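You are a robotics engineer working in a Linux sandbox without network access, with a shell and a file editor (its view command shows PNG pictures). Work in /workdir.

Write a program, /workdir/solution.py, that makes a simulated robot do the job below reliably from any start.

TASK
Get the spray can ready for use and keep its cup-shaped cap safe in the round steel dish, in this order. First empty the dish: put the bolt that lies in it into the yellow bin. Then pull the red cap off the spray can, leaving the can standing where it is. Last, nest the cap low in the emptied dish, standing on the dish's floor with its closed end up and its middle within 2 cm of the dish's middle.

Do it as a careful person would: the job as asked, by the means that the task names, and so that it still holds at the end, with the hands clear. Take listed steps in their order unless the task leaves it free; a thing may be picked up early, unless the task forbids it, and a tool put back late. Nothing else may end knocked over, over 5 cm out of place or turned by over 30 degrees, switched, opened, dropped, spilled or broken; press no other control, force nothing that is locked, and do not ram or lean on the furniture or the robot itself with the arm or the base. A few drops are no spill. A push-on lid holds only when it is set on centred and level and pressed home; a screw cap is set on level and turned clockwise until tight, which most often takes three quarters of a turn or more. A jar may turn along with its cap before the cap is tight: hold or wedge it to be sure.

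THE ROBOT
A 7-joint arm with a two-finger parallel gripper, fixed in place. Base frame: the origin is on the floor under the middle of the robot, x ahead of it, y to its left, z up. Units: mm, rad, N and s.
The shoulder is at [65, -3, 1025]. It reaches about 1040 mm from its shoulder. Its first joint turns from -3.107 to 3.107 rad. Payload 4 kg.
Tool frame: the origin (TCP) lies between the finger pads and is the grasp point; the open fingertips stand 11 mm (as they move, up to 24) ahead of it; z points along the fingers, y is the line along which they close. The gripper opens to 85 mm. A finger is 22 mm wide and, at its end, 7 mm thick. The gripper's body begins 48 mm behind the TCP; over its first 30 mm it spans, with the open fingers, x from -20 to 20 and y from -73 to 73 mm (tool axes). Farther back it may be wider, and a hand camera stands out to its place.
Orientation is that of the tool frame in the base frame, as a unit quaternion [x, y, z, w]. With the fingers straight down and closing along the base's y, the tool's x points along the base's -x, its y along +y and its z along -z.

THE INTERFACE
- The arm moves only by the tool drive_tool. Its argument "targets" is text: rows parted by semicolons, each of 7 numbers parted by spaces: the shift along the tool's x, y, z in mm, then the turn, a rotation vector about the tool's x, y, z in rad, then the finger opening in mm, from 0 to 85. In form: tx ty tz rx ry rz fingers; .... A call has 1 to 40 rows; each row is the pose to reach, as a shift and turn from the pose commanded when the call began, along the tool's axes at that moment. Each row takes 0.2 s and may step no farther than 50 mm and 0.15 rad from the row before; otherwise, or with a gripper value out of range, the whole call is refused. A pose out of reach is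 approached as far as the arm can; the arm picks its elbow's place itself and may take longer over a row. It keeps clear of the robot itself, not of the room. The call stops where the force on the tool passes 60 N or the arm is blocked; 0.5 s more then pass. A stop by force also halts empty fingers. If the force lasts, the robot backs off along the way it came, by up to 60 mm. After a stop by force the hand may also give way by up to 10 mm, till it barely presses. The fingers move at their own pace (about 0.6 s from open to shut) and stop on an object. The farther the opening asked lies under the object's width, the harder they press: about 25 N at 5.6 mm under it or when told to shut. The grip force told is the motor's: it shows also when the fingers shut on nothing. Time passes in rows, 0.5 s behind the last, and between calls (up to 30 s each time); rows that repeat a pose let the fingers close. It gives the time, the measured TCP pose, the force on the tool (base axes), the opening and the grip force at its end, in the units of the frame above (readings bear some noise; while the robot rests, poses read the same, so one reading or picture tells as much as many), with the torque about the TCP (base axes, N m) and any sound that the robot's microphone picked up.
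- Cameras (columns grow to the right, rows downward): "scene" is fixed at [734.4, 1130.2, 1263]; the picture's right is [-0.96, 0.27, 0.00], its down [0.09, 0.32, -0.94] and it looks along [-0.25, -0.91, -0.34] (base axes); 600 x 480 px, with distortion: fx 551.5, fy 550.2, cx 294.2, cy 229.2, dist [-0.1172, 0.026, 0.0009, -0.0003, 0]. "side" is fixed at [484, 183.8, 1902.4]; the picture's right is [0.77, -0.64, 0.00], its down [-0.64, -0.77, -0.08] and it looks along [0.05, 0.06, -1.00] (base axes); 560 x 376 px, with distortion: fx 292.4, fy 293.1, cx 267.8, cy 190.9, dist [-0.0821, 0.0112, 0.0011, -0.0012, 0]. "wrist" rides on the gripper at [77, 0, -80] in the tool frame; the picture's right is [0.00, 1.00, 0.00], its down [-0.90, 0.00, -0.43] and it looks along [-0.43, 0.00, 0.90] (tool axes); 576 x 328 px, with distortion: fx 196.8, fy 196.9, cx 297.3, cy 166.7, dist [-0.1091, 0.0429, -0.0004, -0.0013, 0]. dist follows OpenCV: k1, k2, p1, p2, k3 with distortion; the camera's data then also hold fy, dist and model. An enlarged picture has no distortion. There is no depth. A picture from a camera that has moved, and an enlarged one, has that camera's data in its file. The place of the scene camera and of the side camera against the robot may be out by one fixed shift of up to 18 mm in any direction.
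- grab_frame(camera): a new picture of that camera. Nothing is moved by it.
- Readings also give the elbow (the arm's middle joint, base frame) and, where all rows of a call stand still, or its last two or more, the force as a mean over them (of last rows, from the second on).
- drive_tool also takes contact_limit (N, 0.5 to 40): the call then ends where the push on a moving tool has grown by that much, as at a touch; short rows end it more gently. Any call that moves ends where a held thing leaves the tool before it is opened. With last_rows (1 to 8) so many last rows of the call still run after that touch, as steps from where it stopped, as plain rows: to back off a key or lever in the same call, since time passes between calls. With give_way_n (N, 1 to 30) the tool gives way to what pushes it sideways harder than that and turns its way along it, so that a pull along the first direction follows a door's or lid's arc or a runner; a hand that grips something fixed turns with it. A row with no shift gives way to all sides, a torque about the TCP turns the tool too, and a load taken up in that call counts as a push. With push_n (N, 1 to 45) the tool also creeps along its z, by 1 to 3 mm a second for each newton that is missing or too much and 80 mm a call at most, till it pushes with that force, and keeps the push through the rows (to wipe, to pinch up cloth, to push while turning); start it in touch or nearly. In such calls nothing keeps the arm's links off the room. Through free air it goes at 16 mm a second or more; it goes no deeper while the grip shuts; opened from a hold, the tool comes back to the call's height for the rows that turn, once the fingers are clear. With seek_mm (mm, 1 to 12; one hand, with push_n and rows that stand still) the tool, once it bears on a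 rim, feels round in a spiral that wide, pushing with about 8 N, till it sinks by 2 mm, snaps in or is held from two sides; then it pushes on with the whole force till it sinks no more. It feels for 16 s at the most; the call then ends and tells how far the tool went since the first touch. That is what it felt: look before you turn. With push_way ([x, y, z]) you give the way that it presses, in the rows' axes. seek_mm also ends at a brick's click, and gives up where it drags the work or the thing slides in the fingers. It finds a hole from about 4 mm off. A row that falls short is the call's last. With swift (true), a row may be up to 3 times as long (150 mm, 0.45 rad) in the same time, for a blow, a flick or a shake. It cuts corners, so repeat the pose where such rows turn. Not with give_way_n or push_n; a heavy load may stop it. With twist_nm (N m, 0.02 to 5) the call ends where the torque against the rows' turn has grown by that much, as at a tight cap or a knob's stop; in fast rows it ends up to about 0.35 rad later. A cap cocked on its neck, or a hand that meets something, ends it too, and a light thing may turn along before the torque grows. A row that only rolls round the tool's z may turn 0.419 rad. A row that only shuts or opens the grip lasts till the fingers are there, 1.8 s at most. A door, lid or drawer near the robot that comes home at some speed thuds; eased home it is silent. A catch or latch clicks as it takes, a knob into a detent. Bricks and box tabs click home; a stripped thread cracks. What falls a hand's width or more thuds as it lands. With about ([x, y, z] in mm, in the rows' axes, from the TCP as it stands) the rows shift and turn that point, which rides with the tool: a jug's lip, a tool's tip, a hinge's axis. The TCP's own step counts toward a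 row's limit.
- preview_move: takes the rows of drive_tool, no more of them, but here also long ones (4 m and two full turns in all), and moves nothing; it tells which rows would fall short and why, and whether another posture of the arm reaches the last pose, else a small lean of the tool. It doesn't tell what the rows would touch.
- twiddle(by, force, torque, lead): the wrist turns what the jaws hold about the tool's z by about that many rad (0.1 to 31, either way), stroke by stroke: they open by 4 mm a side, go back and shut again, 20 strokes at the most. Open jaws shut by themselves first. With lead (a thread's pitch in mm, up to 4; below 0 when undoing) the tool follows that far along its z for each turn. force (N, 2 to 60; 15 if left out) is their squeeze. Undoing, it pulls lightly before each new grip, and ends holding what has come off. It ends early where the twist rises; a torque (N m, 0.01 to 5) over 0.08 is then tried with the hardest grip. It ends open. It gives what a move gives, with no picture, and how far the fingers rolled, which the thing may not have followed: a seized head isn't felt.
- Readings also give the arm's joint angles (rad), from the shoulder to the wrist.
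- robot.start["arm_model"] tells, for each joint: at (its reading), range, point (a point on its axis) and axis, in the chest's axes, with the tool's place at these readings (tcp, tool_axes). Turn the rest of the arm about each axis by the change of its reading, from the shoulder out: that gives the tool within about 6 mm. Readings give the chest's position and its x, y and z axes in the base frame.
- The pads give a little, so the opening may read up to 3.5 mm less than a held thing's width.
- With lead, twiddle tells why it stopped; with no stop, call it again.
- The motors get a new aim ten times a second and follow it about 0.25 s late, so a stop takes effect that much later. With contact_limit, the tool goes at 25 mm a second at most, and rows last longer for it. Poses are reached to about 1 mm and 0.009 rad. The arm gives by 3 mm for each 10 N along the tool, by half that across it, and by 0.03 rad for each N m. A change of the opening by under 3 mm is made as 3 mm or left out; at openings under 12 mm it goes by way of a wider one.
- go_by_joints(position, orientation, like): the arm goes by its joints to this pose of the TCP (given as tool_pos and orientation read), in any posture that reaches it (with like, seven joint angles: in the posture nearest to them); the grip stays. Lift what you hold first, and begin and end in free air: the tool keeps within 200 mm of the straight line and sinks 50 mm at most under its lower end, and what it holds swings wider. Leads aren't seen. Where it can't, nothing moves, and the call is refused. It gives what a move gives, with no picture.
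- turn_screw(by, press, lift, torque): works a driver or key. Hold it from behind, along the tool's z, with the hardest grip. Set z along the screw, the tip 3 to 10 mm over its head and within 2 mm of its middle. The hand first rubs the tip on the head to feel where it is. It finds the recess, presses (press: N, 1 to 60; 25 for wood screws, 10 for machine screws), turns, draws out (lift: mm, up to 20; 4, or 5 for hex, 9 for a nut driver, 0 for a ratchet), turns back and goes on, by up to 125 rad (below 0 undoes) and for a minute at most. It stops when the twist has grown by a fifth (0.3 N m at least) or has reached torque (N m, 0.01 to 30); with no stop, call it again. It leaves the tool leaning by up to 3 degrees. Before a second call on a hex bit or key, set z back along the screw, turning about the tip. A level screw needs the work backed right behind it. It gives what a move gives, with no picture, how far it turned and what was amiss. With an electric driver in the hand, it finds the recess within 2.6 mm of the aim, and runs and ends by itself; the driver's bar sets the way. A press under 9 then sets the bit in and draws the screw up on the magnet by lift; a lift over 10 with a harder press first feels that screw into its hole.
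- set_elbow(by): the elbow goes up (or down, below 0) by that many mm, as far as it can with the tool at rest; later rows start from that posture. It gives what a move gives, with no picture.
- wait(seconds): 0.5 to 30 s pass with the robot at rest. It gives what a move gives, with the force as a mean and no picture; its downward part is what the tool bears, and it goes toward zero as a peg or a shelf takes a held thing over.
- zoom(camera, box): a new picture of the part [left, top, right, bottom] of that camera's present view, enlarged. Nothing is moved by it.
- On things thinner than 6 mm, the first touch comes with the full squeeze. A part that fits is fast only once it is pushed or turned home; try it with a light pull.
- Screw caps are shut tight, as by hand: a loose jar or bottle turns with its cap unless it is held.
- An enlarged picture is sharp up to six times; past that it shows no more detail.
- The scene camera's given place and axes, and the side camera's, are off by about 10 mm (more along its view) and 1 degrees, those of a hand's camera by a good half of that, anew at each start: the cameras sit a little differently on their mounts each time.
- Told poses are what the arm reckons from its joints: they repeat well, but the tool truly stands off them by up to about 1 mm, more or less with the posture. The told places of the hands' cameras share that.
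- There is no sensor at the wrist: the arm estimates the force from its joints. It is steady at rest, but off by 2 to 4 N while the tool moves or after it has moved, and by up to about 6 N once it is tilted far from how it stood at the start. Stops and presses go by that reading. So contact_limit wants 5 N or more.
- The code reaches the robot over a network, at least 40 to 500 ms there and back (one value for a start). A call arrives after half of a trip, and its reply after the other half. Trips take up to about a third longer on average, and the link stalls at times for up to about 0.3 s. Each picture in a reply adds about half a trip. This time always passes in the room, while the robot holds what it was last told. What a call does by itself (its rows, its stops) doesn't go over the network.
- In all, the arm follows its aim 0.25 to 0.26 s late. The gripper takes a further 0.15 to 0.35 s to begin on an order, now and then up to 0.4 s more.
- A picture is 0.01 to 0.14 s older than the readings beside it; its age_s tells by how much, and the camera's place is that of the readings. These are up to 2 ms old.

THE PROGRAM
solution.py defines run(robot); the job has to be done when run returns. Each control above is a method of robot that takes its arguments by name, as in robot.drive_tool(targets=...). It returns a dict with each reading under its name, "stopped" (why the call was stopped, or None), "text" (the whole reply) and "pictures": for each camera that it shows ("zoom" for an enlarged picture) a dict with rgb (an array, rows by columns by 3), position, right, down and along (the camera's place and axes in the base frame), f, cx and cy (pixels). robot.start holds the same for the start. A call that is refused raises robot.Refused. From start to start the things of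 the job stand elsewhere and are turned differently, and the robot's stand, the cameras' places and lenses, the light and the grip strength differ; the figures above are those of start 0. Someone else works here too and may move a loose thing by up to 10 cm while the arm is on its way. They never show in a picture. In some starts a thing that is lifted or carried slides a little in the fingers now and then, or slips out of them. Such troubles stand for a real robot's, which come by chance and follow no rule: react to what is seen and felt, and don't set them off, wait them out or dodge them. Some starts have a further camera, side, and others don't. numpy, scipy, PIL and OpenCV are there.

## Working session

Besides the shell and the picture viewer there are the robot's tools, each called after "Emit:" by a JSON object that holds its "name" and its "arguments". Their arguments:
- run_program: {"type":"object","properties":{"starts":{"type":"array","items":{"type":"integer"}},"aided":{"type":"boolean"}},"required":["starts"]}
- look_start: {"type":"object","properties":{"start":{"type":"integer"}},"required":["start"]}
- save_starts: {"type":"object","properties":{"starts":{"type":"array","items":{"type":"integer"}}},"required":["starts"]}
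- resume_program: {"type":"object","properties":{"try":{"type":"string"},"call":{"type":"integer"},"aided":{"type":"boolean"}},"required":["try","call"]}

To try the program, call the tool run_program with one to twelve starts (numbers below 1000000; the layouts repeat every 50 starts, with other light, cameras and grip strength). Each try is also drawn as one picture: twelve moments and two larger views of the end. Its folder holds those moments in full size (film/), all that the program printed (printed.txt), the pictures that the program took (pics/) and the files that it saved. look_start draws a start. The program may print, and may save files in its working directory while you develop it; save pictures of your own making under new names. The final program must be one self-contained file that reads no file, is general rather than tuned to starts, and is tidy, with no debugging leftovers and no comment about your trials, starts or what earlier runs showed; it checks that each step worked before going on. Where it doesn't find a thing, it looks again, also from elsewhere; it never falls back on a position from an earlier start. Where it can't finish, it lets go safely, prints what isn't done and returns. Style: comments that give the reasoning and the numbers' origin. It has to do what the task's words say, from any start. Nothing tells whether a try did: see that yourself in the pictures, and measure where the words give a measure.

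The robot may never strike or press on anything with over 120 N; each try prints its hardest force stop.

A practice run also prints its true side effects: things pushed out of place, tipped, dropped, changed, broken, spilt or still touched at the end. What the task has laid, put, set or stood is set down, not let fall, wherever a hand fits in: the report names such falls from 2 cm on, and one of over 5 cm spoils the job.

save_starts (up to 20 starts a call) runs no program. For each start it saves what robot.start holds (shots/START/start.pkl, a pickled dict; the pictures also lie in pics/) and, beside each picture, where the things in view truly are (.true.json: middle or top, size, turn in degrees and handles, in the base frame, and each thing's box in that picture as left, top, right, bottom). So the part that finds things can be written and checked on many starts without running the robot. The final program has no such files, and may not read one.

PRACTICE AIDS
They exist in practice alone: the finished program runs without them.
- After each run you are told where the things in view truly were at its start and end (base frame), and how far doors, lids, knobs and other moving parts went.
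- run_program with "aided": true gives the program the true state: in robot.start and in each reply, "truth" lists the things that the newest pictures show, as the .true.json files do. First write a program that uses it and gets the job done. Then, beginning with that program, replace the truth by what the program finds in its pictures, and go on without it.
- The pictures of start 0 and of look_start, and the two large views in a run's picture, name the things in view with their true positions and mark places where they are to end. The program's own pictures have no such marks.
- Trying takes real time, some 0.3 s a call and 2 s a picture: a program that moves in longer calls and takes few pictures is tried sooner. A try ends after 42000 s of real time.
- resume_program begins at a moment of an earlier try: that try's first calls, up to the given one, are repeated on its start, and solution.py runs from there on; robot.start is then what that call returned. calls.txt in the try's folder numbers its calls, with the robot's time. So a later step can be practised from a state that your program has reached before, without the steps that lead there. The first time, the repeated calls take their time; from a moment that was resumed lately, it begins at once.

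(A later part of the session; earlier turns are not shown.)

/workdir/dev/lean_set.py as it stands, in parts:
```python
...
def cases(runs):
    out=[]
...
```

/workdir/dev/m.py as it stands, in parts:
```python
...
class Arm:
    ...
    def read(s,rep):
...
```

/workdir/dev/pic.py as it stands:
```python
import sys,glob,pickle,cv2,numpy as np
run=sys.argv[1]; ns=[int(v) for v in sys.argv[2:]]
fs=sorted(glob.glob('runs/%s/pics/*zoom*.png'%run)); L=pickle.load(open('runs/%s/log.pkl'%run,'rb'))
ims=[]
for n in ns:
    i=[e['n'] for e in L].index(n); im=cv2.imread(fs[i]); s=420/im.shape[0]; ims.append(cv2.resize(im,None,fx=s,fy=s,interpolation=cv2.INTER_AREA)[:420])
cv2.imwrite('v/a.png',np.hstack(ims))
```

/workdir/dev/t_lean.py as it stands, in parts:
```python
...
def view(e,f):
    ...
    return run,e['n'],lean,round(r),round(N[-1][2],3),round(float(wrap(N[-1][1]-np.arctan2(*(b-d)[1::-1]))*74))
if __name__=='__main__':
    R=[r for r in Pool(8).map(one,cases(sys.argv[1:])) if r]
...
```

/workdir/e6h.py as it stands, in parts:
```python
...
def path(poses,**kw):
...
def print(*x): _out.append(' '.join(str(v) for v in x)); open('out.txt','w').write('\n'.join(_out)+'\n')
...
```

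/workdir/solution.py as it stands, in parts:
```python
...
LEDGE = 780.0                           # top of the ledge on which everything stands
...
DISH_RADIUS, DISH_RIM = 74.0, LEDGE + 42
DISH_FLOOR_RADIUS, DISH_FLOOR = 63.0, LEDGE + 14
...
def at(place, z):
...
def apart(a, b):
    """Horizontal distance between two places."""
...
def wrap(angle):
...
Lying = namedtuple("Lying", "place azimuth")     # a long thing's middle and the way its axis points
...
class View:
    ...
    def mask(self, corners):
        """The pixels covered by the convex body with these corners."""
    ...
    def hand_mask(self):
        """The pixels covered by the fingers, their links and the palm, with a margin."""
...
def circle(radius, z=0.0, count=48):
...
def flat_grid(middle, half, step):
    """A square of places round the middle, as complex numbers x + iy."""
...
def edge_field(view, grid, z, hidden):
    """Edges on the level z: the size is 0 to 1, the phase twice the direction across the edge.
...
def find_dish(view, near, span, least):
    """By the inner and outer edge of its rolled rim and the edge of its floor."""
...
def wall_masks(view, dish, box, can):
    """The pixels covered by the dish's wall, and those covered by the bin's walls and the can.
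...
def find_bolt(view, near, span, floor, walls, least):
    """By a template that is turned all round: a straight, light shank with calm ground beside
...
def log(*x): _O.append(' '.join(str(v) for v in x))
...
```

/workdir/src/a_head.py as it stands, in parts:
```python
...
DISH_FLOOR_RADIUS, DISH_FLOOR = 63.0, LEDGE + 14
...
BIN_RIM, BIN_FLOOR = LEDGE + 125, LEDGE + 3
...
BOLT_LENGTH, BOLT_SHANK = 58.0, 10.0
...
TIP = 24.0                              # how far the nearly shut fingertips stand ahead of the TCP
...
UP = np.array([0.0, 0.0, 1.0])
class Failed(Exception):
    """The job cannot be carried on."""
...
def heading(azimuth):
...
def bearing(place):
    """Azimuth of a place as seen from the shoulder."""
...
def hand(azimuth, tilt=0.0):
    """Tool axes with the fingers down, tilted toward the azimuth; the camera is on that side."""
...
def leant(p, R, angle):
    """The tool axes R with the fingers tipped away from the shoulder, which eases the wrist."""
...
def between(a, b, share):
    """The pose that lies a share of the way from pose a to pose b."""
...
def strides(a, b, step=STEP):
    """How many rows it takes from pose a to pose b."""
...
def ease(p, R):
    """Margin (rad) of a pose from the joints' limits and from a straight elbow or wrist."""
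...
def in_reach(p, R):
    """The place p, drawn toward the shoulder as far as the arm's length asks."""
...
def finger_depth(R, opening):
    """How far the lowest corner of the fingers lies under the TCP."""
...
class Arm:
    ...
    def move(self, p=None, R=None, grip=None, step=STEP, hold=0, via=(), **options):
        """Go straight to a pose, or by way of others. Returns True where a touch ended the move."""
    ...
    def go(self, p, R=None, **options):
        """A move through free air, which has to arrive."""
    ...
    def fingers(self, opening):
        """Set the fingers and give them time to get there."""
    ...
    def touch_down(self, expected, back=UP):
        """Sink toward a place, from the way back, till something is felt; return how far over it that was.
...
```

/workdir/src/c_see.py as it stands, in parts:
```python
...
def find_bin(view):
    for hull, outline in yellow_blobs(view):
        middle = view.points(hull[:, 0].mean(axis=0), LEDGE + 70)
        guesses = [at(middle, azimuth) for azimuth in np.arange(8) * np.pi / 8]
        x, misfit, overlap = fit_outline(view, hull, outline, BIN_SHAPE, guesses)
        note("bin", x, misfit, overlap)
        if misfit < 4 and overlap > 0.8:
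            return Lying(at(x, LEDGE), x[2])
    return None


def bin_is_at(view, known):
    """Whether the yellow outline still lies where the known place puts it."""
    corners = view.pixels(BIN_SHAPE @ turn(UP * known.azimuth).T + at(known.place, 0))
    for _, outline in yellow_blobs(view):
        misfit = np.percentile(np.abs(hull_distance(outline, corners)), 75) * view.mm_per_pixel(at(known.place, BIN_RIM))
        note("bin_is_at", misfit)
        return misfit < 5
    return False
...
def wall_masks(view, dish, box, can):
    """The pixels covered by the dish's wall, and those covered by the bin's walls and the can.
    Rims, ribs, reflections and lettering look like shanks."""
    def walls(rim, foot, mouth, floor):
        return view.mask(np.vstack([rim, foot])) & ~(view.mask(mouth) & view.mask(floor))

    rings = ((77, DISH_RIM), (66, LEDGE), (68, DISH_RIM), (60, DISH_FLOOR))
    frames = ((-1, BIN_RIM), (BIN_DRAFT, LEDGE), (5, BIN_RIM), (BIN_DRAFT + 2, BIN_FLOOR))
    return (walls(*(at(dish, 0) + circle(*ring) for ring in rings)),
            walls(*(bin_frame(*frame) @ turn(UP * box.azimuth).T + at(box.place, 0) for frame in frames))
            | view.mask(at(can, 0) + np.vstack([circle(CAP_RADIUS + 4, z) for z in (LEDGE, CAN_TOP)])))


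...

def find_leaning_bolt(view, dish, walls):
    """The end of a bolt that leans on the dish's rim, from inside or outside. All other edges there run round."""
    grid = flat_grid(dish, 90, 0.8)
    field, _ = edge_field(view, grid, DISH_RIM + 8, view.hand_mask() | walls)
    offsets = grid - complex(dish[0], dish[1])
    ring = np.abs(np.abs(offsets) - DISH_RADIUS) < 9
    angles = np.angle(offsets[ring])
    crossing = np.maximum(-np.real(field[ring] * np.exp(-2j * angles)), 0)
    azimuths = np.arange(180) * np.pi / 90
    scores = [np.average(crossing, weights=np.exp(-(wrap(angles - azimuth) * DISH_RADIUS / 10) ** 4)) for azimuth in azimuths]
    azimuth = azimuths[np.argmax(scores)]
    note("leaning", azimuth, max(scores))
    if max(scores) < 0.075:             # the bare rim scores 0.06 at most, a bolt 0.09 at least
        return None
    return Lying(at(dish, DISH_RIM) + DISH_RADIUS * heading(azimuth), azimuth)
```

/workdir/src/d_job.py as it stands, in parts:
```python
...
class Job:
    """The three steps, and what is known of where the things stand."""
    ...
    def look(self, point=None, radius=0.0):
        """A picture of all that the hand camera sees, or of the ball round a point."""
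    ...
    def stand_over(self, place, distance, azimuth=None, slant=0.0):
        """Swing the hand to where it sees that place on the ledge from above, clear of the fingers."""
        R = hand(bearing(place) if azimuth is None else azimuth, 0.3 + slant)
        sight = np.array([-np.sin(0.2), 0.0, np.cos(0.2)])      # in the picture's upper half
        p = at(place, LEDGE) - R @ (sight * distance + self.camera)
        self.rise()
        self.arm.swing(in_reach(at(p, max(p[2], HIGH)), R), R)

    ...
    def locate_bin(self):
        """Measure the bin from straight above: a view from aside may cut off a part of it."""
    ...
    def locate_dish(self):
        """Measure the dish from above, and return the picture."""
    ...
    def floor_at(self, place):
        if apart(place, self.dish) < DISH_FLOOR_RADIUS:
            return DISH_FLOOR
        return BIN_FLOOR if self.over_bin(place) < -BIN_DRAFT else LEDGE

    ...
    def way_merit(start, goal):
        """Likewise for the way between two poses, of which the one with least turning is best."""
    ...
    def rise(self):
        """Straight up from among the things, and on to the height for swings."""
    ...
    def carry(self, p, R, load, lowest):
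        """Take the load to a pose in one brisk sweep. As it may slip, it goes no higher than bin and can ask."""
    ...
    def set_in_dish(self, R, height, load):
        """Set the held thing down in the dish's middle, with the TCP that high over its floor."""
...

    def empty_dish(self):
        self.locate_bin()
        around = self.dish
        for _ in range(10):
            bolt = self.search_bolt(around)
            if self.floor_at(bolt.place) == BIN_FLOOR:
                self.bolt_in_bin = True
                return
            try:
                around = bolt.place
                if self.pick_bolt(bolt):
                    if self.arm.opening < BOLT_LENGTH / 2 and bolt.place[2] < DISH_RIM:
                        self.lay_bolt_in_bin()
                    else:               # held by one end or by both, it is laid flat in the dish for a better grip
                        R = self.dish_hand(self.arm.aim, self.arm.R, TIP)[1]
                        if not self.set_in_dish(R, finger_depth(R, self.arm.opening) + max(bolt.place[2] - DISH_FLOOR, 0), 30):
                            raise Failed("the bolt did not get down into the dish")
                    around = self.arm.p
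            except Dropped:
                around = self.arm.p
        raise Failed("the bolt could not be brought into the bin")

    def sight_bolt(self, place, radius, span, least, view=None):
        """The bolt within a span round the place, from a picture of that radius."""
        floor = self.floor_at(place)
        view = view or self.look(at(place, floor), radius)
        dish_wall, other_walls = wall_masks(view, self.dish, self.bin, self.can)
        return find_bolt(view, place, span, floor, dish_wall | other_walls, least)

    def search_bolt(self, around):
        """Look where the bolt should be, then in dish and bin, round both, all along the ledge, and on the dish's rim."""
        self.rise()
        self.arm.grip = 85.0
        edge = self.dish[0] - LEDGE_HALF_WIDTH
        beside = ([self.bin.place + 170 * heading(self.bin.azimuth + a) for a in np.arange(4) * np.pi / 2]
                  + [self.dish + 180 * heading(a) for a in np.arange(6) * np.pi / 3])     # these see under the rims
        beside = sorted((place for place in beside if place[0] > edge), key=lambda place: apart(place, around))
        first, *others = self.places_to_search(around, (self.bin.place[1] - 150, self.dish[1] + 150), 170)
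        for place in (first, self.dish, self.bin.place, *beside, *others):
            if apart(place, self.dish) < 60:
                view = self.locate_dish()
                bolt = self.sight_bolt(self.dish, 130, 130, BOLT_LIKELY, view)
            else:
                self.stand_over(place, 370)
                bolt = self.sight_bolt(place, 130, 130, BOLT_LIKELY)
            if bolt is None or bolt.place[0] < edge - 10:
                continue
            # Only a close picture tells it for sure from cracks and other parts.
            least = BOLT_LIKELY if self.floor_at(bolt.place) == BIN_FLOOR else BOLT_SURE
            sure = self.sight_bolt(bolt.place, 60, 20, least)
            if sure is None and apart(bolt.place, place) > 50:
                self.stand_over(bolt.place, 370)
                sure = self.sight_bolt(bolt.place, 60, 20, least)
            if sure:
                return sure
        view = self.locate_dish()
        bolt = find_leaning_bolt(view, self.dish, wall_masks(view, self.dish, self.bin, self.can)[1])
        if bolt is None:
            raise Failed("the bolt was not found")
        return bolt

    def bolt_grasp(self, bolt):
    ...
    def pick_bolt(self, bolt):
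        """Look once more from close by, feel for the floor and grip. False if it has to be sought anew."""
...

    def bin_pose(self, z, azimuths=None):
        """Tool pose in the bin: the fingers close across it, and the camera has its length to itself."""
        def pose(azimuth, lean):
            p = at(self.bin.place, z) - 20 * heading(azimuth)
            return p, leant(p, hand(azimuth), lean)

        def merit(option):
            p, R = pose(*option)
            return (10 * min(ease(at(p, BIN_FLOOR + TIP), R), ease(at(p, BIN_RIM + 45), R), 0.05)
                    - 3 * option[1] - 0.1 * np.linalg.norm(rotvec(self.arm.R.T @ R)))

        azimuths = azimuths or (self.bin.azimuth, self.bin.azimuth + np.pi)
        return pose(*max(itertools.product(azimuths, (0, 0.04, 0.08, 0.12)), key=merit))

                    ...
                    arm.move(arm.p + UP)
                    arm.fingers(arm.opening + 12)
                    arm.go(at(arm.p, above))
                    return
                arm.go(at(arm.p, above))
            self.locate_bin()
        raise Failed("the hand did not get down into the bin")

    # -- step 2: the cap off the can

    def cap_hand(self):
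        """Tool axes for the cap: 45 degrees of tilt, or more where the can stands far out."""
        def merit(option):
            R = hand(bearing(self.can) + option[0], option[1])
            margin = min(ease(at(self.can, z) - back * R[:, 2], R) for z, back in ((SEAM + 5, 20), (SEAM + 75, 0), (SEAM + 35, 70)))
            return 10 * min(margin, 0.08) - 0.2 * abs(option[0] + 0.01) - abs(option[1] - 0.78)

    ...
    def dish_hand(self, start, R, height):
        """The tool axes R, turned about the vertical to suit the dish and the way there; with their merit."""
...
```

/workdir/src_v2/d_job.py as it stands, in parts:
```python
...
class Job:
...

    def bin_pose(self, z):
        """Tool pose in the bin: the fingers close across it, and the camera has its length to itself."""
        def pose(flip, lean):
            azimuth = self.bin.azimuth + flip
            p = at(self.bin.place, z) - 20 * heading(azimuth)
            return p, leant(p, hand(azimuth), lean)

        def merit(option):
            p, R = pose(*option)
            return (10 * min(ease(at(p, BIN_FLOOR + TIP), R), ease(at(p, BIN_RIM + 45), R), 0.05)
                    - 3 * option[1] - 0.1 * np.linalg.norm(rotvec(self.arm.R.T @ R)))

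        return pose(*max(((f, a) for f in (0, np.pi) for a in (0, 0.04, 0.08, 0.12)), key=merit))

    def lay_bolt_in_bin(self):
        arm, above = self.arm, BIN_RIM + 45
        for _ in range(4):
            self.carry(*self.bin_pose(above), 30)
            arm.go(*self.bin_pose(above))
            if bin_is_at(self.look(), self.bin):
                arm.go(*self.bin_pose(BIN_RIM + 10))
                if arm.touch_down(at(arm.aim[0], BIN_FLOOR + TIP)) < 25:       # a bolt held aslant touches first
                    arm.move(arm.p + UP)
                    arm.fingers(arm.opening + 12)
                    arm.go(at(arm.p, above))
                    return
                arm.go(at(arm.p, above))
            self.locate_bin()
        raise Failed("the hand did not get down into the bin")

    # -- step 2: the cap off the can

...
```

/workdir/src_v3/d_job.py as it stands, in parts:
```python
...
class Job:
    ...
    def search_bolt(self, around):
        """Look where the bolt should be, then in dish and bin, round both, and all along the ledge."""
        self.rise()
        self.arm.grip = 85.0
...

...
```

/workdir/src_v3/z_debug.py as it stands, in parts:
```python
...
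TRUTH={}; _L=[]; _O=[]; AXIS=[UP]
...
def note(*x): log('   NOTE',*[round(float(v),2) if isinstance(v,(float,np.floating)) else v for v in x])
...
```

View /workdir/v/a.png

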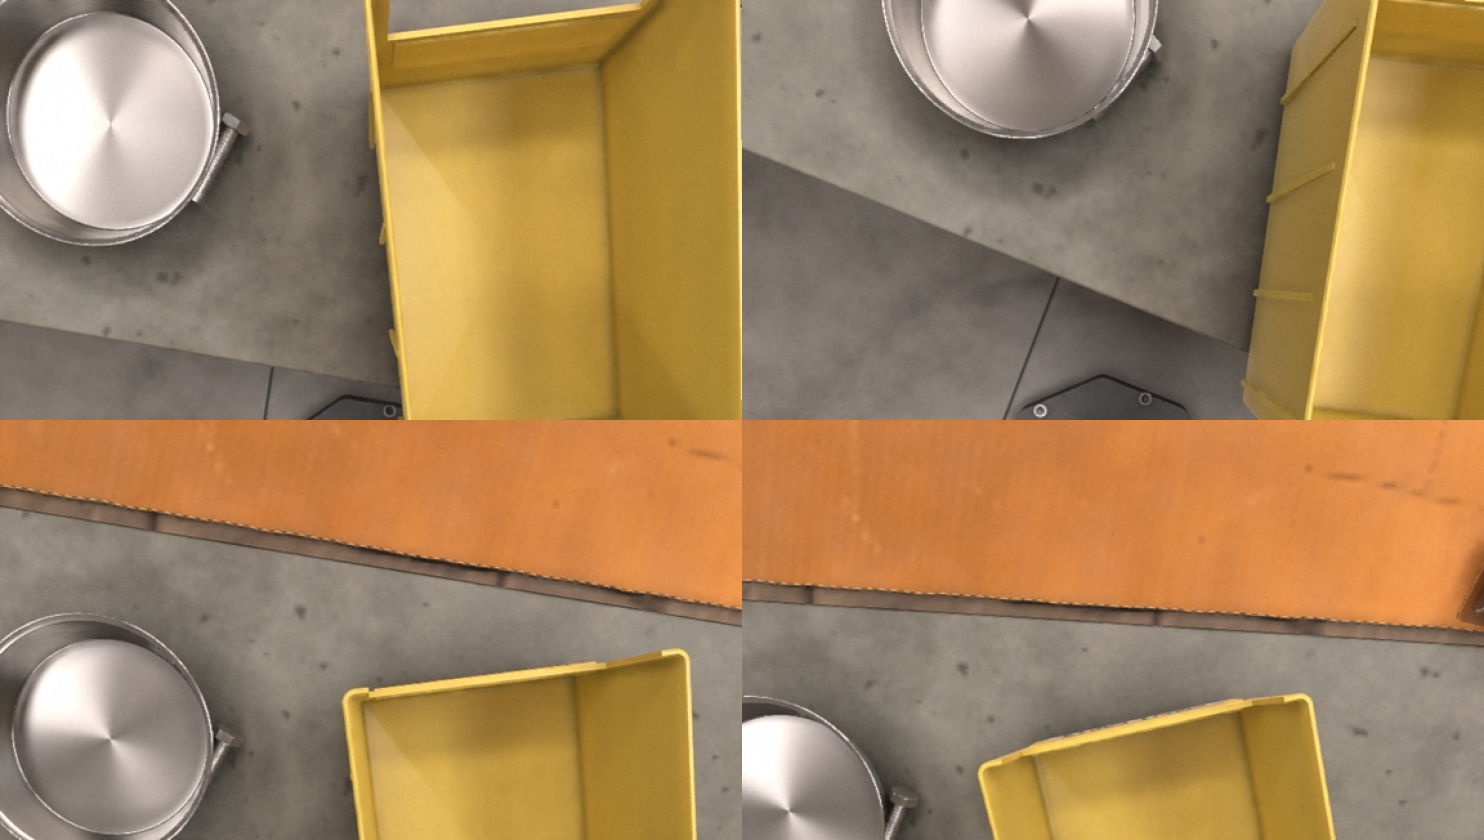

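```bash
cd /workdir && cat > dev/t_under.py <<'E'
import sys; sys.path[:0]=['.','dev']
import solution as S, glob, pickle
from solution import *
from t_lean import view
def masks(v,dish,rings):
    def walls(rim, foot, mouth, floor): return v.mask(np.vstack([rim, foot])) & ~(v.mask(mouth) & v.mask(floor))
    return walls(*(at(dish, 0) + circle(*ring) for ring in rings))
VAR=[((77, DISH_RIM), (66, LEDGE), (68, DISH_RIM), (60, DISH_FLOOR)),((75, DISH_RIM), (63, DISH_FLOOR), (68, DISH_RIM), (60, DISH_FLOOR)),((72, DISH_RIM), (58, DISH_FLOOR), (68, DISH_RIM), (60, DISH_FLOOR))]
for run,hi in (('062_start36',104),('058_start31',110)):
    L=pickle.load(open('runs/%s/log.pkl'%run,'rb')); fs=sorted(glob.glob('runs/%s/pics/*zoom*.png'%run))
    for e,f in zip(L,fs):
        if e['n']<30 or e['n']>hi or 'sight_bolt/search' not in e['tag']: continue
        k=e['known']; v=view(e,f)
        if apart(v.eye,k['dish'])>290: continue
        b=np.array(e['truth']['bolt']['centre']); o=wall_masks(v,k['dish'],Lying(*k['bin']),k['can'])[1]; out=[]
        for rings in VAR:
            N=[]; S.note=lambda *x:N.append(x); find_bolt(v,k['dish'],90,LEDGE,o|masks(v,k['dish'],rings),0); out.append('%.2f e%.0f r%.0f'%(N[0][3],apart(N[0][1],b),apart(N[0][1],k['dish'])))
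        print(run,e['n'],(v.eye-k['dish']).round(),out)
E
timeout 550 python dev/t_under.py | head -40
```

```text
062_start36 36 [ -68. -170.  324.] ['1.38 e116 r56', '1.59 e5 r68', '1.81 e4 r67']
062_start36 42 [ -79. -247.  323.] ['1.29 e7 r70', '2.42 e6 r69', '2.26 e5 r68']
062_start36 45 [-129. -163.  323.] ['0.84 e9 r72', '1.78 e4 r67', '1.92 e4 r67']
062_start36 48 [-126. -101.  324.] ['0.78 e50 r19', '0.78 e50 r19', '0.98 e5 r68']
062_start36 51 [  50. -158.  324.] ['1.01 e120 r57', '1.01 e120 r57', '1.20 e25 r67']
062_start36 54 [  83. -203.  325.] ['0.87 e63 r3', '1.11 e30 r61', '1.37 e31 r61']
062_start36 60 [143. -12. 324.] ['0.44 e128 r67', '0.50 e88 r66', '0.92 e88 r65']
062_start36 63 [-119.  129.  324.] ['1.04 e50 r58', '1.04 e50 r58', '1.04 e130 r90']
062_start36 66 [ 56. 136. 324.] ['0.38 e85 r72', '0.48 e97 r80', '0.81 e128 r66']
062_start36 69 [ -90. -230.  324.] ['1.21 e6 r69', '2.39 e5 r68', '2.25 e5 r68']
062_start36 72 [-87. -76. 324.] ['1.03 e85 r55', '1.03 e85 r55', '1.03 e85 r55']
062_start36 75 [  80. -228.  325.] ['0.88 e61 r3', '0.95 e22 r48', '1.36 e31 r61']
062_start36 78 [ 80. -71. 325.] ['0.62 e82 r19', '0.75 e36 r74', '1.17 e37 r73']
062_start36 84 [-83.  84. 325.] ['1.08 e35 r56', '1.08 e35 r56', '1.08 e35 r56']
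062_start36 94 [ 86.  90. 325.] ['0.38 e86 r69', '0.49 e83 r76', '0.77 e84 r76']
062_start36 97 [-78. 249. 324.] ['0.44 e101 r59', '0.63 e121 r63', '1.06 e122 r62']
062_start36 100 [ 88. 254. 324.] ['0.18 e104 r90', '0.18 e104 r90', '0.18 e104 r90']
058_start31 30 [ -59. -180.  322.] ['0.78 e562 r59', '0.78 e562 r59', '0.78 e562 r59']
058_start31 39 [-128. -158.  323.] ['0.91 e575 r84', '0.91 e575 r84', '0.91 e575 r84']
058_start31 42 [  51. -156.  323.] ['0.84 e527 r34', '0.84 e527 r34', '0.93 e590 r89']
058_start31 48 [143.  -7. 322.] ['0.43 e538 r63', '0.53 e575 r73', '0.93 e576 r73']
058_start31 51 [-119.  133.  323.] ['1.01 e485 r55', '1.01 e485 r55', '1.01 e485 r55']
058_start31 54 [ 57. 139. 322.] ['0.37 e527 r68', '0.56 e571 r69', '0.94 e565 r67']
058_start31 67 [ -87. -123.  322.] ['1.13 e558 r57', '1.13 e558 r57', '1.13 e558 r57']
058_start31 73 [  82. -121.  323.] ['1.10 e532 r34', '1.10 e532 r34', '1.09 e532 r34']
058_start31 79 [-83.  35. 322.] ['1.02 e532 r56', '1.02 e532 r56', '1.02 e532 r56']
058_start31 82 [ 83.  40. 323.] ['0.41 e580 r80', '0.41 e561 r62', '0.70 e492 r78']
058_start31 95 [-77. 197. 321.] ['0.46 e473 r74', '0.46 e473 r74', '0.75 e572 r76']
058_start31 98 [ 88. 203. 323.] ['0.28 e582 r84', '0.28 e582 r84', '0.28 e582 r84']
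```

```bash
cd /workdir && python - <<'E'
def sub(f,a,b):
    s=open(f).read(); assert s.count(a)==1,(f,a,s.count(a)); open(f,'w').write(s.replace(a,b))
A,C,D='src/a_head.py','src/c_see.py','src/d_job.py'
sub(C,'rings = ((77, DISH_RIM), (66, LEDGE), (68, DISH_RIM), (60, DISH_FLOOR))','rings = ((75, DISH_RIM), (63, DISH_FLOOR), (68, DISH_RIM), (60, DISH_FLOOR))')
sub(D,'''        if apart(place, self.dish) < DISH_FLOOR_RADIUS:
            return DISH_FLOOR
''','''        if apart(place, self.dish) < DISH_FLOOR_RADIUS - 6:     # farther out, a bolt lies under the dish's edge
            return DISH_FLOOR
''')
s=open(D).read()
a=s.index('    def empty_dish'); b=s.index('    def sight_bolt')
s=s[:a]+'''    def empty_dish(self):
        self.locate_bin()
        around = self.dish
        for _ in range(15):
            bolt = self.search_bolt(around)
            if self.floor_at(bolt.place if bolt else around) == BIN_FLOOR:      # the bin's corners can hide it
                self.bolt_in_bin = True
                return
            if bolt is None:
                raise Failed("the bolt was not found")
            try:
                around = bolt.place
                if self.pick_bolt(bolt):
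                    if self.arm.opening < BOLT_LENGTH / 2:
                        self.lay_bolt_in_bin(DISH_RIM - LEDGE if bolt.place[2] == DISH_RIM else 0)
                    else:               # held by its ends, the hand is too wide for the bin
                        R = self.dish_hand(self.arm.aim, self.arm.R, TIP)[1]
                        if not self.set_in_dish(R, finger_depth(R, BOLT_LENGTH), 30):
                            raise Failed("the bolt did not get down into the dish")
                    around = self.arm.p
            except Dropped:
                around = self.arm.p
        raise Failed("the bolt could not be brought into the bin")

'''+s[b:]
a=s.index('    def bin_pose'); b=s.index('    # -- step 2')
s=s[:a]+'''    def bin_pose(self, z):
        """Tool pose in the bin: the fingers close across it, and the camera has its length to itself."""
        def plan(azimuth, lean):
            p = at(self.bin.place, z) - 20 * heading(azimuth)
            R = leant(p, hand(azimuth), lean)
            margin = min(ease(at(p, BIN_FLOOR + TIP), R), ease(at(p, BIN_RIM + 45), R), 0.05)
            return 10 * margin - 3 * lean + self.way_merit(self.arm.aim, (p, R)), p, R

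        options = itertools.product((self.bin.azimuth, self.bin.azimuth + np.pi), (0, 0.04, 0.08, 0.12))
        return max(itertools.starmap(plan, options), key=lambda option: option[0])[1:]

    def lay_bolt_in_bin(self, hang):
        """The bolt hangs that far under the fingertips. What turning the way leaves over is done above the bin."""
        arm, above = self.arm, BIN_RIM + 45 + hang
        p, R = self.bin_pose(above)
        R = between(arm.aim, (p, R), strides(arm.aim, (p, arm.aim[1])) / strides(arm.aim, (p, R)))[1]
        self.carry(p, R, 30 + hang, DISH_RIM + TIP + 12 + hang)
        for _ in range(4):
            arm.go(*self.bin_pose(above))
            if bin_is_at(self.look(), self.bin):
                arm.go(*self.bin_pose(BIN_RIM + 10))
                if arm.touch_down(at(arm.aim[0], BIN_FLOOR + TIP)) < 25 + hang:        # a bolt held aslant touches first
                    arm.move(arm.p + UP)
                    arm.fingers(arm.opening + 12)
                    arm.go(at(arm.p, above))
                    return
                arm.go(at(arm.p, above))
            self.locate_bin()
        raise Failed("the hand did not get down into the bin")

'''+s[b:]
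open(D,'w').write(s)
sub(D,'''        bolt = find_leaning_bolt(view, self.dish, wall_masks(view, self.dish, self.bin, self.can)[1])
        if bolt is None:
            raise Failed("the bolt was not found")
        return bolt
''','''        return find_leaning_bolt(view, self.dish, wall_masks(view, self.dish, self.bin, self.can)[1])
''')
E
cat > dev/x_lean2.py <<'E'
_lay=Job.lay_bolt_in_bin; _once=[1]
def _lay2(s,hang):
    if not _once: return _lay(s,hang)
    _once.pop(); arm=s.arm; rng=np.random.default_rng(SEED+int(s.dish.sum()*10)); r=rng.choice(RS)
    az=rng.uniform(-1.2,1.2)+bearing(s.dish); way=rng.choice([-1,1]) if r<74 else 1; q=s.dish+way*heading(az+rng.uniform(-.3,.3))*r
    arm.holding=False; arm.move(at(arm.p,880)); arm.move(in_reach(at(q,880),hand(az)),hand(az)); arm.move(at(arm.aim[0],DISH_RIM+TIP+3)); arm.fingers(25); s.rise(); s.look()
    b=TRUTH['bolt']; log('   DROP lean',r,'r',round(apart(b['centre'],s.dish)),b['centre'],b.get('foot_top_z'))
Job.lay_bolt_in_bin=_lay2
Job.keep_cap=lambda s:None
E
./mk see "SEED=1;RS=(58,62,66,82,86)\n$(cat dev/x_lean2.py)"
```

```text
(no output)
```

Emit:
{"name": "run_program", "arguments": {"starts": [1,3,6,9,11,14,19,20], "aided": true}}

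```text
start 1: the program ran to its end; ended at 195 s after 130 calls; force stops 0; side effects: none; picture: runs/063_start1/film.png
truly, at the start (base frame, mm): bolt middle [535.0, 150.0, 803.0], turned -90.0 degrees; parts bin middle [462.0, -274.0, 842.0], turned 1.0 degrees; penetrating oil can middle [466.0, 323.0, 861.0], turned 41.0 degrees; lid middle [466.0, 323.0, 933.0], turned 41.0 degrees; parts dish top [535.0, 150.0, 794.0], turned -90.0 degrees
truly, at the end (base frame, mm): bolt middle [459.0, -270.0, 792.0], turned 95.0 degrees; parts bin middle [462.0, -274.0, 843.0], turned 2.0 degrees; penetrating oil can middle [466.0, 323.0, 861.0], turned 41.0 degrees; lid middle [466.0, 323.0, 933.0], turned 41.0 degrees; parts dish top [535.0, 150.0, 794.0], turned -90.0 degrees; rear axle nut middle [470.0, -540.0, 784.0], turned -90.0 degrees; reflector bag middle [733.0, -364.0, 811.0], turned -90.0 degrees
Done: the bolt lies in the bin, the can stands open, and the cap is nested in the dish.

start 3: the program ran to its end; ended at 176 s after 124 calls; force stops 0; side effects: none; picture: runs/063_start3/film.png
truly, at the start (base frame, mm): bolt middle [535.0, 150.0, 803.0], turned -90.0 degrees; parts bin middle [500.0, -91.0, 842.0], turned 98.0 degrees; penetrating oil can middle [511.0, 511.0, 861.0], turned 131.0 degrees; lid middle [511.0, 511.0, 933.0], turned 131.0 degrees; parts dish top [535.0, 150.0, 794.0], turned -90.0 degrees; steel parts dish middle [535.0, 150.0, 801.0], turned -90.0 degrees
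truly, at the end (base frame, mm): bolt middle [502.0, -87.0, 790.0], turned -166.0 degrees; parts bin middle [500.0, -91.0, 843.0], turned 98.0 degrees; penetrating oil can middle [511.0, 511.0, 861.0], turned 131.0 degrees; lid middle [511.0, 511.0, 933.0], turned 131.0 degrees; parts dish top [535.0, 150.0, 794.0], turned -90.0 degrees; steel parts dish middle [535.0, 150.0, 801.0], turned -90.0 degrees
Done: the bolt lies in the bin, the can stands open, and the cap is nested in the dish.

start 6: the program ran to its end; ended at 211 s after 138 calls; force stops 0; side effects: none; picture: runs/063_start6/film.png
truly, at the start (base frame, mm): bolt middle [585.0, 200.0, 803.0], turned -90.0 degrees; parts bin middle [556.0, -214.0, 842.0], turned -13.0 degrees; penetrating oil can middle [670.0, 552.0, 861.0], turned 108.0 degrees; lid middle [670.0, 552.0, 933.0], turned 108.0 degrees; parts dish top [585.0, 200.0, 794.0], turned -90.0 degrees; steel parts dish middle [585.0, 200.0, 801.0], turned -90.0 degrees
truly, at the end (base frame, mm): bolt middle [559.0, -216.0, 793.0], turned -104.0 degrees; parts bin middle [556.0, -214.0, 843.0], turned -13.0 degrees; penetrating oil can middle [670.0, 552.0, 861.0], turned 108.0 degrees; lid middle [670.0, 552.0, 933.0], turned 108.0 degrees; parts dish top [585.0, 200.0, 794.0], turned -90.0 degrees; rear axle nut middle [520.0, -490.0, 784.0], turned -90.0 degrees; reflector bag middle [782.0, -314.0, 811.0], turned -90.0 degrees; front axle nut middle [530.0, -525.0, 784.0], turned -90.0 degrees; spoke key middle [650.0, -500.0, 784.0], turned -80.0 degrees
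Done: the bolt lies in the bin, the can stands open, and the cap is nested in the dish.

start 9: the program ran to its end; ended at 586 s after 344 calls; force stops 0; side effects: none; picture: runs/063_start9/film.png
truly, at the start (base frame, mm): bolt middle [535.0, 150.0, 803.0], turned -90.0 degrees; parts bin middle [493.0, -266.0, 842.0], turned -17.0 degrees; penetrating oil can middle [483.0, 449.0, 861.0], turned -56.0 degrees; lid middle [483.0, 449.0, 933.0], turned -56.0 degrees; parts dish top [535.0, 150.0, 794.0], turned -90.0 degrees; steel parts dish middle [535.0, 150.0, 801.0], turned -90.0 degrees
truly, at the end (base frame, mm): bolt middle [488.0, -263.0, 793.0], turned 70.0 degrees; parts bin middle [493.0, -266.0, 843.0], turned -17.0 degrees; penetrating oil can middle [483.0, 449.0, 861.0], turned -56.0 degrees; lid middle [483.0, 449.0, 933.0], turned -56.0 degrees; parts dish top [534.0, 150.0, 794.0], turned -90.0 degrees; rear axle nut middle [470.0, -540.0, 784.0], turned -90.0 degrees; reflector bag middle [732.0, -364.0, 811.0], turned -90.0 degrees; front axle nut middle [480.0, -575.0, 784.0], turned -90.0 degrees
Trouble: the bolt was not found
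Trouble: the bolt was not found
Done: the bolt lies in the bin, the can stands open, and the cap is nested in the dish.

start 11: the program ran to its end; ended at 415 s after 279 calls; force stops 0; side effects: none; picture: runs/063_start11/film.png
truly, at the start (base frame, mm): bolt middle [535.0, 250.0, 803.0], turned -90.0 degrees; parts bin middle [573.0, -44.0, 842.0], turned -5.0 degrees; penetrating oil can middle [548.0, 414.0, 861.0], turned 30.0 degrees; lid middle [548.0, 414.0, 933.0], turned 30.0 degrees; parts dish top [535.0, 250.0, 794.0], turned -90.0 degrees
truly, at the end (base frame, mm): bolt middle [519.0, 198.0, 812.0], turned -175.0 degrees; parts bin middle [573.0, -44.0, 842.0], turned -5.0 degrees; penetrating oil can middle [548.0, 414.0, 861.0], turned 30.0 degrees; lid middle [548.0, 414.0, 933.0], turned 30.0 degrees; parts dish top [535.0, 250.0, 794.0], turned -90.0 degrees; steel parts dish middle [535.0, 250.0, 801.0], turned -90.0 degrees
Trouble: the bolt was not found
Trouble: the bolt was not found
Trouble: the bolt was not found
Not done: the bolt is not in the bin; the cap is not off the can; the cap is not nested in the dish

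start 14: the program ran to its end; ended at 93 s after 56 calls; force stops 0; side effects: none; picture: runs/063_start14/film.png
truly, at the start (base frame, mm): bolt middle [485.0, 200.0, 803.0], turned -90.0 degrees; parts bin middle [528.0, -57.0, 842.0], turned 9.0 degrees; penetrating oil can middle [441.0, 355.0, 861.0], turned -12.0 degrees; lid middle [441.0, 355.0, 933.0], turned -12.0 degrees; parts dish top [485.0, 200.0, 794.0], turned -90.0 degrees; steel parts dish middle [485.0, 200.0, 801.0], turned -90.0 degrees
truly, at the end (base frame, mm): bolt middle [525.0, -36.0, 789.0], turned -80.0 degrees; parts bin middle [528.0, -57.0, 843.0], turned 9.0 degrees; penetrating oil can middle [441.0, 355.0, 861.0], turned -12.0 degrees; lid middle [441.0, 355.0, 933.0], turned -12.0 degrees; parts dish top [485.0, 200.0, 794.0], turned -90.0 degrees; steel parts dish middle [485.0, 200.0, 801.0], turned -90.0 degrees; reflector bag middle [683.0, -314.0, 811.0], turned -90.0 degrees
truly, parts that move: spoke turns from -132 (shut) to 132 (open) degrees: 91.9 at the start, 91.9 to 91.9 on the way, 91.9 at the end; spoke turns from -132 (shut) to 132 (open) degrees: 91.9 at the start, 91.9 to 91.9 on the way, 91.9 at the end; spoke turns from -132 (shut) to 132 (open) degrees: 49.4 at the start, 49.4 to 49.4 on the way, 49.4 at the end; spoke turns from -132 (shut) to 132 (open) degrees: 6 at the start, 6 to 6 on the way, 6 at the end; spoke turns from -132 (shut) to 132 (open) degrees: -37.3 at the start, -37.3 to -37.3 on the way, -37.3 at the end
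Done: the bolt lies in the bin, the can stands open, and the cap is nested in the dish.

start 19: the program ran to its end; ended at 148 s after 73 calls; force stops 0; side effects: none; picture: runs/063_start19/film.png
truly, at the start (base frame, mm): bolt middle [535.0, 200.0, 803.0], turned -90.0 degrees; parts bin middle [498.0, -251.0, 842.0], turned -20.0 degrees; penetrating oil can middle [482.0, 607.0, 861.0], turned 97.0 degrees; lid middle [482.0, 607.0, 933.0], turned 97.0 degrees; parts dish top [535.0, 200.0, 794.0], turned -90.0 degrees
truly, at the end (base frame, mm): bolt middle [505.0, -241.0, 791.0], turned 56.0 degrees; parts bin middle [498.0, -251.0, 843.0], turned -20.0 degrees; penetrating oil can middle [482.0, 607.0, 861.0], turned 97.0 degrees; lid middle [482.0, 607.0, 933.0], turned 97.0 degrees; parts dish top [534.0, 200.0, 794.0], turned -90.0 degrees; rear axle nut middle [470.0, -490.0, 784.0], turned -90.0 degrees; reflector bag middle [732.0, -314.0, 811.0], turned -90.0 degrees; front axle nut middle [480.0, -525.0, 784.0], turned -90.0 degrees; spoke key middle [600.0, -500.0, 784.0], turned -80.0 degrees
Done: the bolt lies in the bin, the can stands open, and the cap is nested in the dish.

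start 20: the program ran to its end; ended at 189 s after 132 calls; force stops 0; side effects: none; picture: runs/063_start20/film.png
truly, at the start (base frame, mm): bolt middle [585.0, 250.0, 803.0], turned -90.0 degrees; parts bin middle [583.0, 27.0, 842.0], turned 162.0 degrees; penetrating oil can middle [660.0, 401.0, 861.0], turned 130.0 degrees; lid middle [660.0, 401.0, 933.0], turned 130.0 degrees; parts dish top [585.0, 250.0, 794.0], turned -90.0 degrees
truly, at the end (base frame, mm): bolt middle [585.0, 35.0, 793.0], turned -110.0 degrees; parts bin middle [584.0, 24.0, 843.0], turned 162.0 degrees; penetrating oil can middle [660.0, 401.0, 861.0], turned 130.0 degrees; lid middle [660.0, 401.0, 933.0], turned 130.0 degrees; parts dish top [585.0, 250.0, 794.0], turned -90.0 degrees; steel parts dish middle [585.0, 250.0, 801.0], turned -90.0 degrees
Done: the bolt lies in the bin, the can stands open, and the cap is nested in the dish.
```

```bash
cd /workdir && for s in 1 3 6 9 11 14 19 20; do echo -n "$s: "; grep -E "DROP|leaning|take|left the" runs/063_start$s/out.txt | sed -E 's/ F \[[^]]*\]//; s/ j \[[^]]*\]//; s/ +/ /g; s/\[ /[/g; s/STOP.*/SLIP/; s/fingers.//' | tail -n +2 | cut -c1-80 | head -8 | tr '\n' '|'; echo; done; n=$(grep -B2 leaning runs/063_start11/out.txt | grep zoom | head -1 | cut -d' ' -f1); m=$(grep -B2 leaning runs/063_start9/out.txt | grep zoom | head -2 | cut -d' ' -f1 | tr '\n' ' '); python dev/pic.py 063_start11 $n; cp v/a.png v/b.png; python dev/pic.py 063_start9 $m; python -c "
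import cv2,numpy as np
cv2.imwrite('v/a.png',np.hstack([cv2.imread('v/b.png'),cv2.imread('v/a.png')]))"
```

```text
1:  DROP lean 66 r 67 [474.0, 171.0, 821.0] [792.0, 850.0]| NOTE leaning 2.69 0.24|115 171s take [468.7 182.1 847.3] o 9.6 26.9 b [483, 173, 820]/69 |
3:  DROP lean 66 r 58 [482.0, 180.0, 816.0] [790.0, 842.0]| NOTE leaning 2.37 0.1|109 155s take [480.4 201.8 847.3] o 9.5 43.3 b [498, 183, 815]/132 |
6:  DROP lean 58 r 56 [558.0, 150.0, 819.0] [792.0, 846.0]| NOTE leaning 4.29 0.26|123 184s take [555.9 129.4 846.8] o 9.6 27.1 b [564, 149, 819]/39 |
9: 36 84s take [501.2 155.6 818.8] o 9.6 25.7 b [502, 152, 803]/1 | DROP lean 66 r 52 [482.0, 151.0, 816.0] [789.0, 843.0]| NOTE leaning 3.04 0.05| NOTE leaning 3.07 0.06| NOTE leaning 3.04 0.08|329 554s take [458.9 153.4 846.8] o 17.1 25.9 b [483, 151, 817]/47 |
11:  DROP lean 58 r 57 [519.0, 198.0, 812.0] [793.0, 831.0]| NOTE leaning 4.12 0.06| NOTE leaning 4.12 0.07| NOTE leaning 4.12 0.07|
14: 24 42s _lay2/empty_dish [567. 206.4 856.5] o 0.0 17.1 b [632, 263, 788]/170 SLIP| DROP lean 82 r 161 [633.0, 262.0, 787.0] [776.0, 798.0]|41 70s take [632.9 259.8 809.1] o 9.6 24.4 b [633, 260, 787]/175 |
19:  DROP lean 86 r 85 [613.0, 228.0, 788.0] [775.0, 802.0]|40 81s take [611.5 227. 800.4] o 58.0 30.5 b [613, 228, 788]/60 |61 124s take [534.4 199.8 819. ] o 9.6 36.8 b [532, 203, 802]/60 |67 135s touch_down/lay_bolt_in_bin [491.5 -269.8 861.1] o 0.0 30.1 b [505, -241,|
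20:  DROP lean 58 r 52 [540.0, 216.0, 819.0] [793.0, 845.0]| NOTE leaning 3.74 0.29|111 156s take [521.8 205. 849.3] o 9.6 31.6 b [536, 222, 819]/40 |
```

View /workdir/v/a.png

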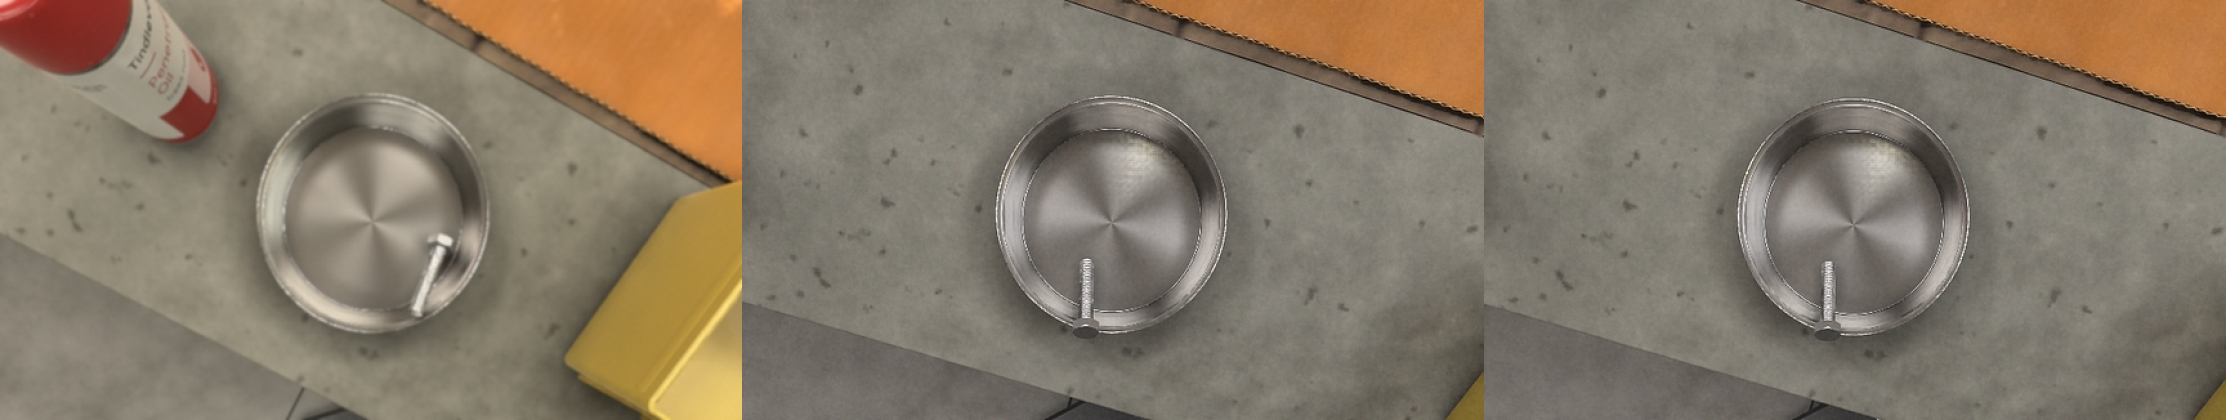

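```bash
cd /workdir && cat > dev/t_lean2.py <<'E'
import sys; sys.path[:0]=['.','dev']
import solution as S
from solution import *
from lean_set import cases
from t_lean import view
from multiprocessing import Pool
VAR=[(65,83,8,0),(58,83,5,0),(55,80,0,0),(52,83,3,0),(58,83,5,1),(52,83,3,1),(60,90,5,1)]
def sc(view,dish,walls,lo,hi,z,mode):
    grid = flat_grid(dish, 92, 0.8)
    field, _ = edge_field(view, grid, DISH_RIM + z, view.hand_mask() | walls)
    offsets = grid - complex(dish[0], dish[1]); ring = (np.abs(offsets)>lo)&(np.abs(offsets)<hi)
    angles = np.angle(offsets[ring]); f=field[ring] * np.exp(-2j * angles)
    crossing = np.maximum(-f.real, 0) if mode==0 else (np.abs(f)-f.real)/2
    az = np.arange(180) * np.pi / 90
    s = [np.average(crossing, weights=np.exp(-(wrap(angles - a) * DISH_RADIUS / 10) ** 4)) for a in az]
    return az[np.argmax(s)],max(s)-(np.median(s) if mode else 0)
def one(c):
    run,e,f=c; k=e['known']; S.note=lambda *x:None
    if k['bin'] is None or 'keep_cap' in e['tag'] or apart(k['dish'],[535,200])>90: return
    v=view(e,f); d=find_dish(v,k['dish'],120,.31)
    if d is None or apart(d,k['dish'])>20: return
    o=wall_masks(v,d,Lying(*k['bin']),k['can'])[1]; b=np.array(e['truth']['bolt']['centre']); r=apart(b,d); lean=805<b[2] and 45<r<95
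    if not lean and 30<r<110: return
    out=[sc(v,d,o,*x) for x in VAR]
    return run,e['n'],lean,[s for a,s in out],[abs(wrap(a-np.arctan2(*(b-d)[1::-1])))*74 for a,s in out]
if __name__=='__main__':
    C=cases(sys.argv[1:]); seen={}; D=[]
    for c in C:
        key=(c[0],tuple(np.round(np.array(c[1]['truth']['bolt']['centre'])/20))); seen[key]=seen.get(key,0)+1
        if seen[key]<=(3 if '063' in c[0] else 1): D.append(c)
    R=[r for r in Pool(2).map(one,D) if r]; P=[r for r in R if r[2]]; N=[r for r in R if not r[2]]; print(len(P),len(N))
    np.set_printoptions(precision=3)
    for i,x in enumerate(VAR): print(x,'pos',np.sort([r[3][i] for r in P])[:5],'neg',np.sort([r[3][i] for r in N])[-4:],'err',np.sort([r[4][i] for r in P])[-5:].round())
E
timeout 570 python dev/t_lean2.py 053 057 058 061 062 063
```

```text
30 74
(65, 83, 8, 0) pos [0.048 0.049 0.055 0.061 0.061] neg [0.056 0.059 0.06  0.062] err [ 14.  17.  18. 124. 124.]
(58, 83, 5, 0) pos [0.081 0.093 0.096 0.101 0.103] neg [0.105 0.105 0.105 0.109] err [ 17.  28. 121. 121. 121.]
(55, 80, 0, 0) pos [0.083 0.085 0.095 0.107 0.111] neg [0.124 0.126 0.13  0.137] err [ 91. 124. 165. 183. 183.]
(52, 83, 3, 0) pos [0.072 0.082 0.086 0.089 0.093] neg [0.101 0.102 0.106 0.111] err [ 91. 121. 165. 183. 183.]
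(58, 83, 5, 1) pos [0.08  0.101 0.115 0.125 0.13 ] neg [0.113 0.116 0.124 0.126] err [11. 14. 15. 18. 18.]
(52, 83, 3, 1) pos [0.064 0.089 0.09  0.113 0.118] neg [0.106 0.108 0.108 0.114] err [ 15.  15.  15.  91. 108.]
(60, 90, 5, 1) pos [0.086 0.087 0.095 0.096 0.104] neg [0.078 0.082 0.085 0.086] err [11. 14. 15. 18. 18.]
```

```bash
cd /workdir && python - <<'E'
def sub(f,a,b):
    s=open(f).read(); assert s.count(a)==1,(f,a,s.count(a)); open(f,'w').write(s.replace(a,b))
A,C,D='src/a_head.py','src/c_see.py','src/d_job.py'
s=open(C).read(); a=s.index('def find_leaning_bolt')
s=s[:a]+'''def find_leaning_bolt(view, dish, walls):
    """The end of a bolt that leans on the dish's rim, from inside or outside. All other edges there run round."""
    grid = flat_grid(dish, DISH_RADIUS + 18, 0.8)
    field, _ = edge_field(view, grid, DISH_RIM + 5, view.hand_mask() | walls)
    offsets = grid - complex(dish[0], dish[1])
    ring = np.abs(np.abs(offsets) - DISH_RADIUS - 1) < 15
    angles = np.angle(offsets[ring])
    crossing = np.abs(field[ring]) - np.real(field[ring] * np.exp(-2j * angles))
    azimuths = np.arange(180) * np.pi / 90
    scores = [np.average(crossing, weights=np.abs(wrap(angles - azimuth)) * DISH_RADIUS < 9) for azimuth in azimuths]
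    azimuth, score = azimuths[np.argmax(scores)], max(scores) - np.median(scores)
    note("leaning", azimuth, score)
    # A bolt scores 0.17 at least, the bare rim seldom as much; a grasp at nothing does no harm.
    return Lying(at(dish, DISH_RIM) + DISH_RADIUS * heading(azimuth), azimuth) if score > 0.14 else None

'''
open(C,'w').write(s)
sub(D,'''        view = self.locate_dish()
        return find_leaning_bolt(view, self.dish, wall_masks(view, self.dish, self.bin, self.can)[1])
''','''        return None

    def search_rim(self):
        """A bolt that lies flat nowhere may lean on the dish."""
        view = self.locate_dish()
        bolt = find_leaning_bolt(view, self.dish, wall_masks(view, self.dish, self.bin, self.can)[1])
        if bolt is None or len(self.misses) > 3:
            raise Failed("the bolt was not found")
        return bolt
''')
sub(D,'''            if bolt is None:
                raise Failed("the bolt was not found")
            try:
''','''            bolt = bolt or self.search_rim()
            try:
''')
sub(D,'''round both, all along the ledge, and on the dish's rim."""''','''round both, and all along the ledge."""''')
E
./mk see ""
```

```text
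(no output)
```

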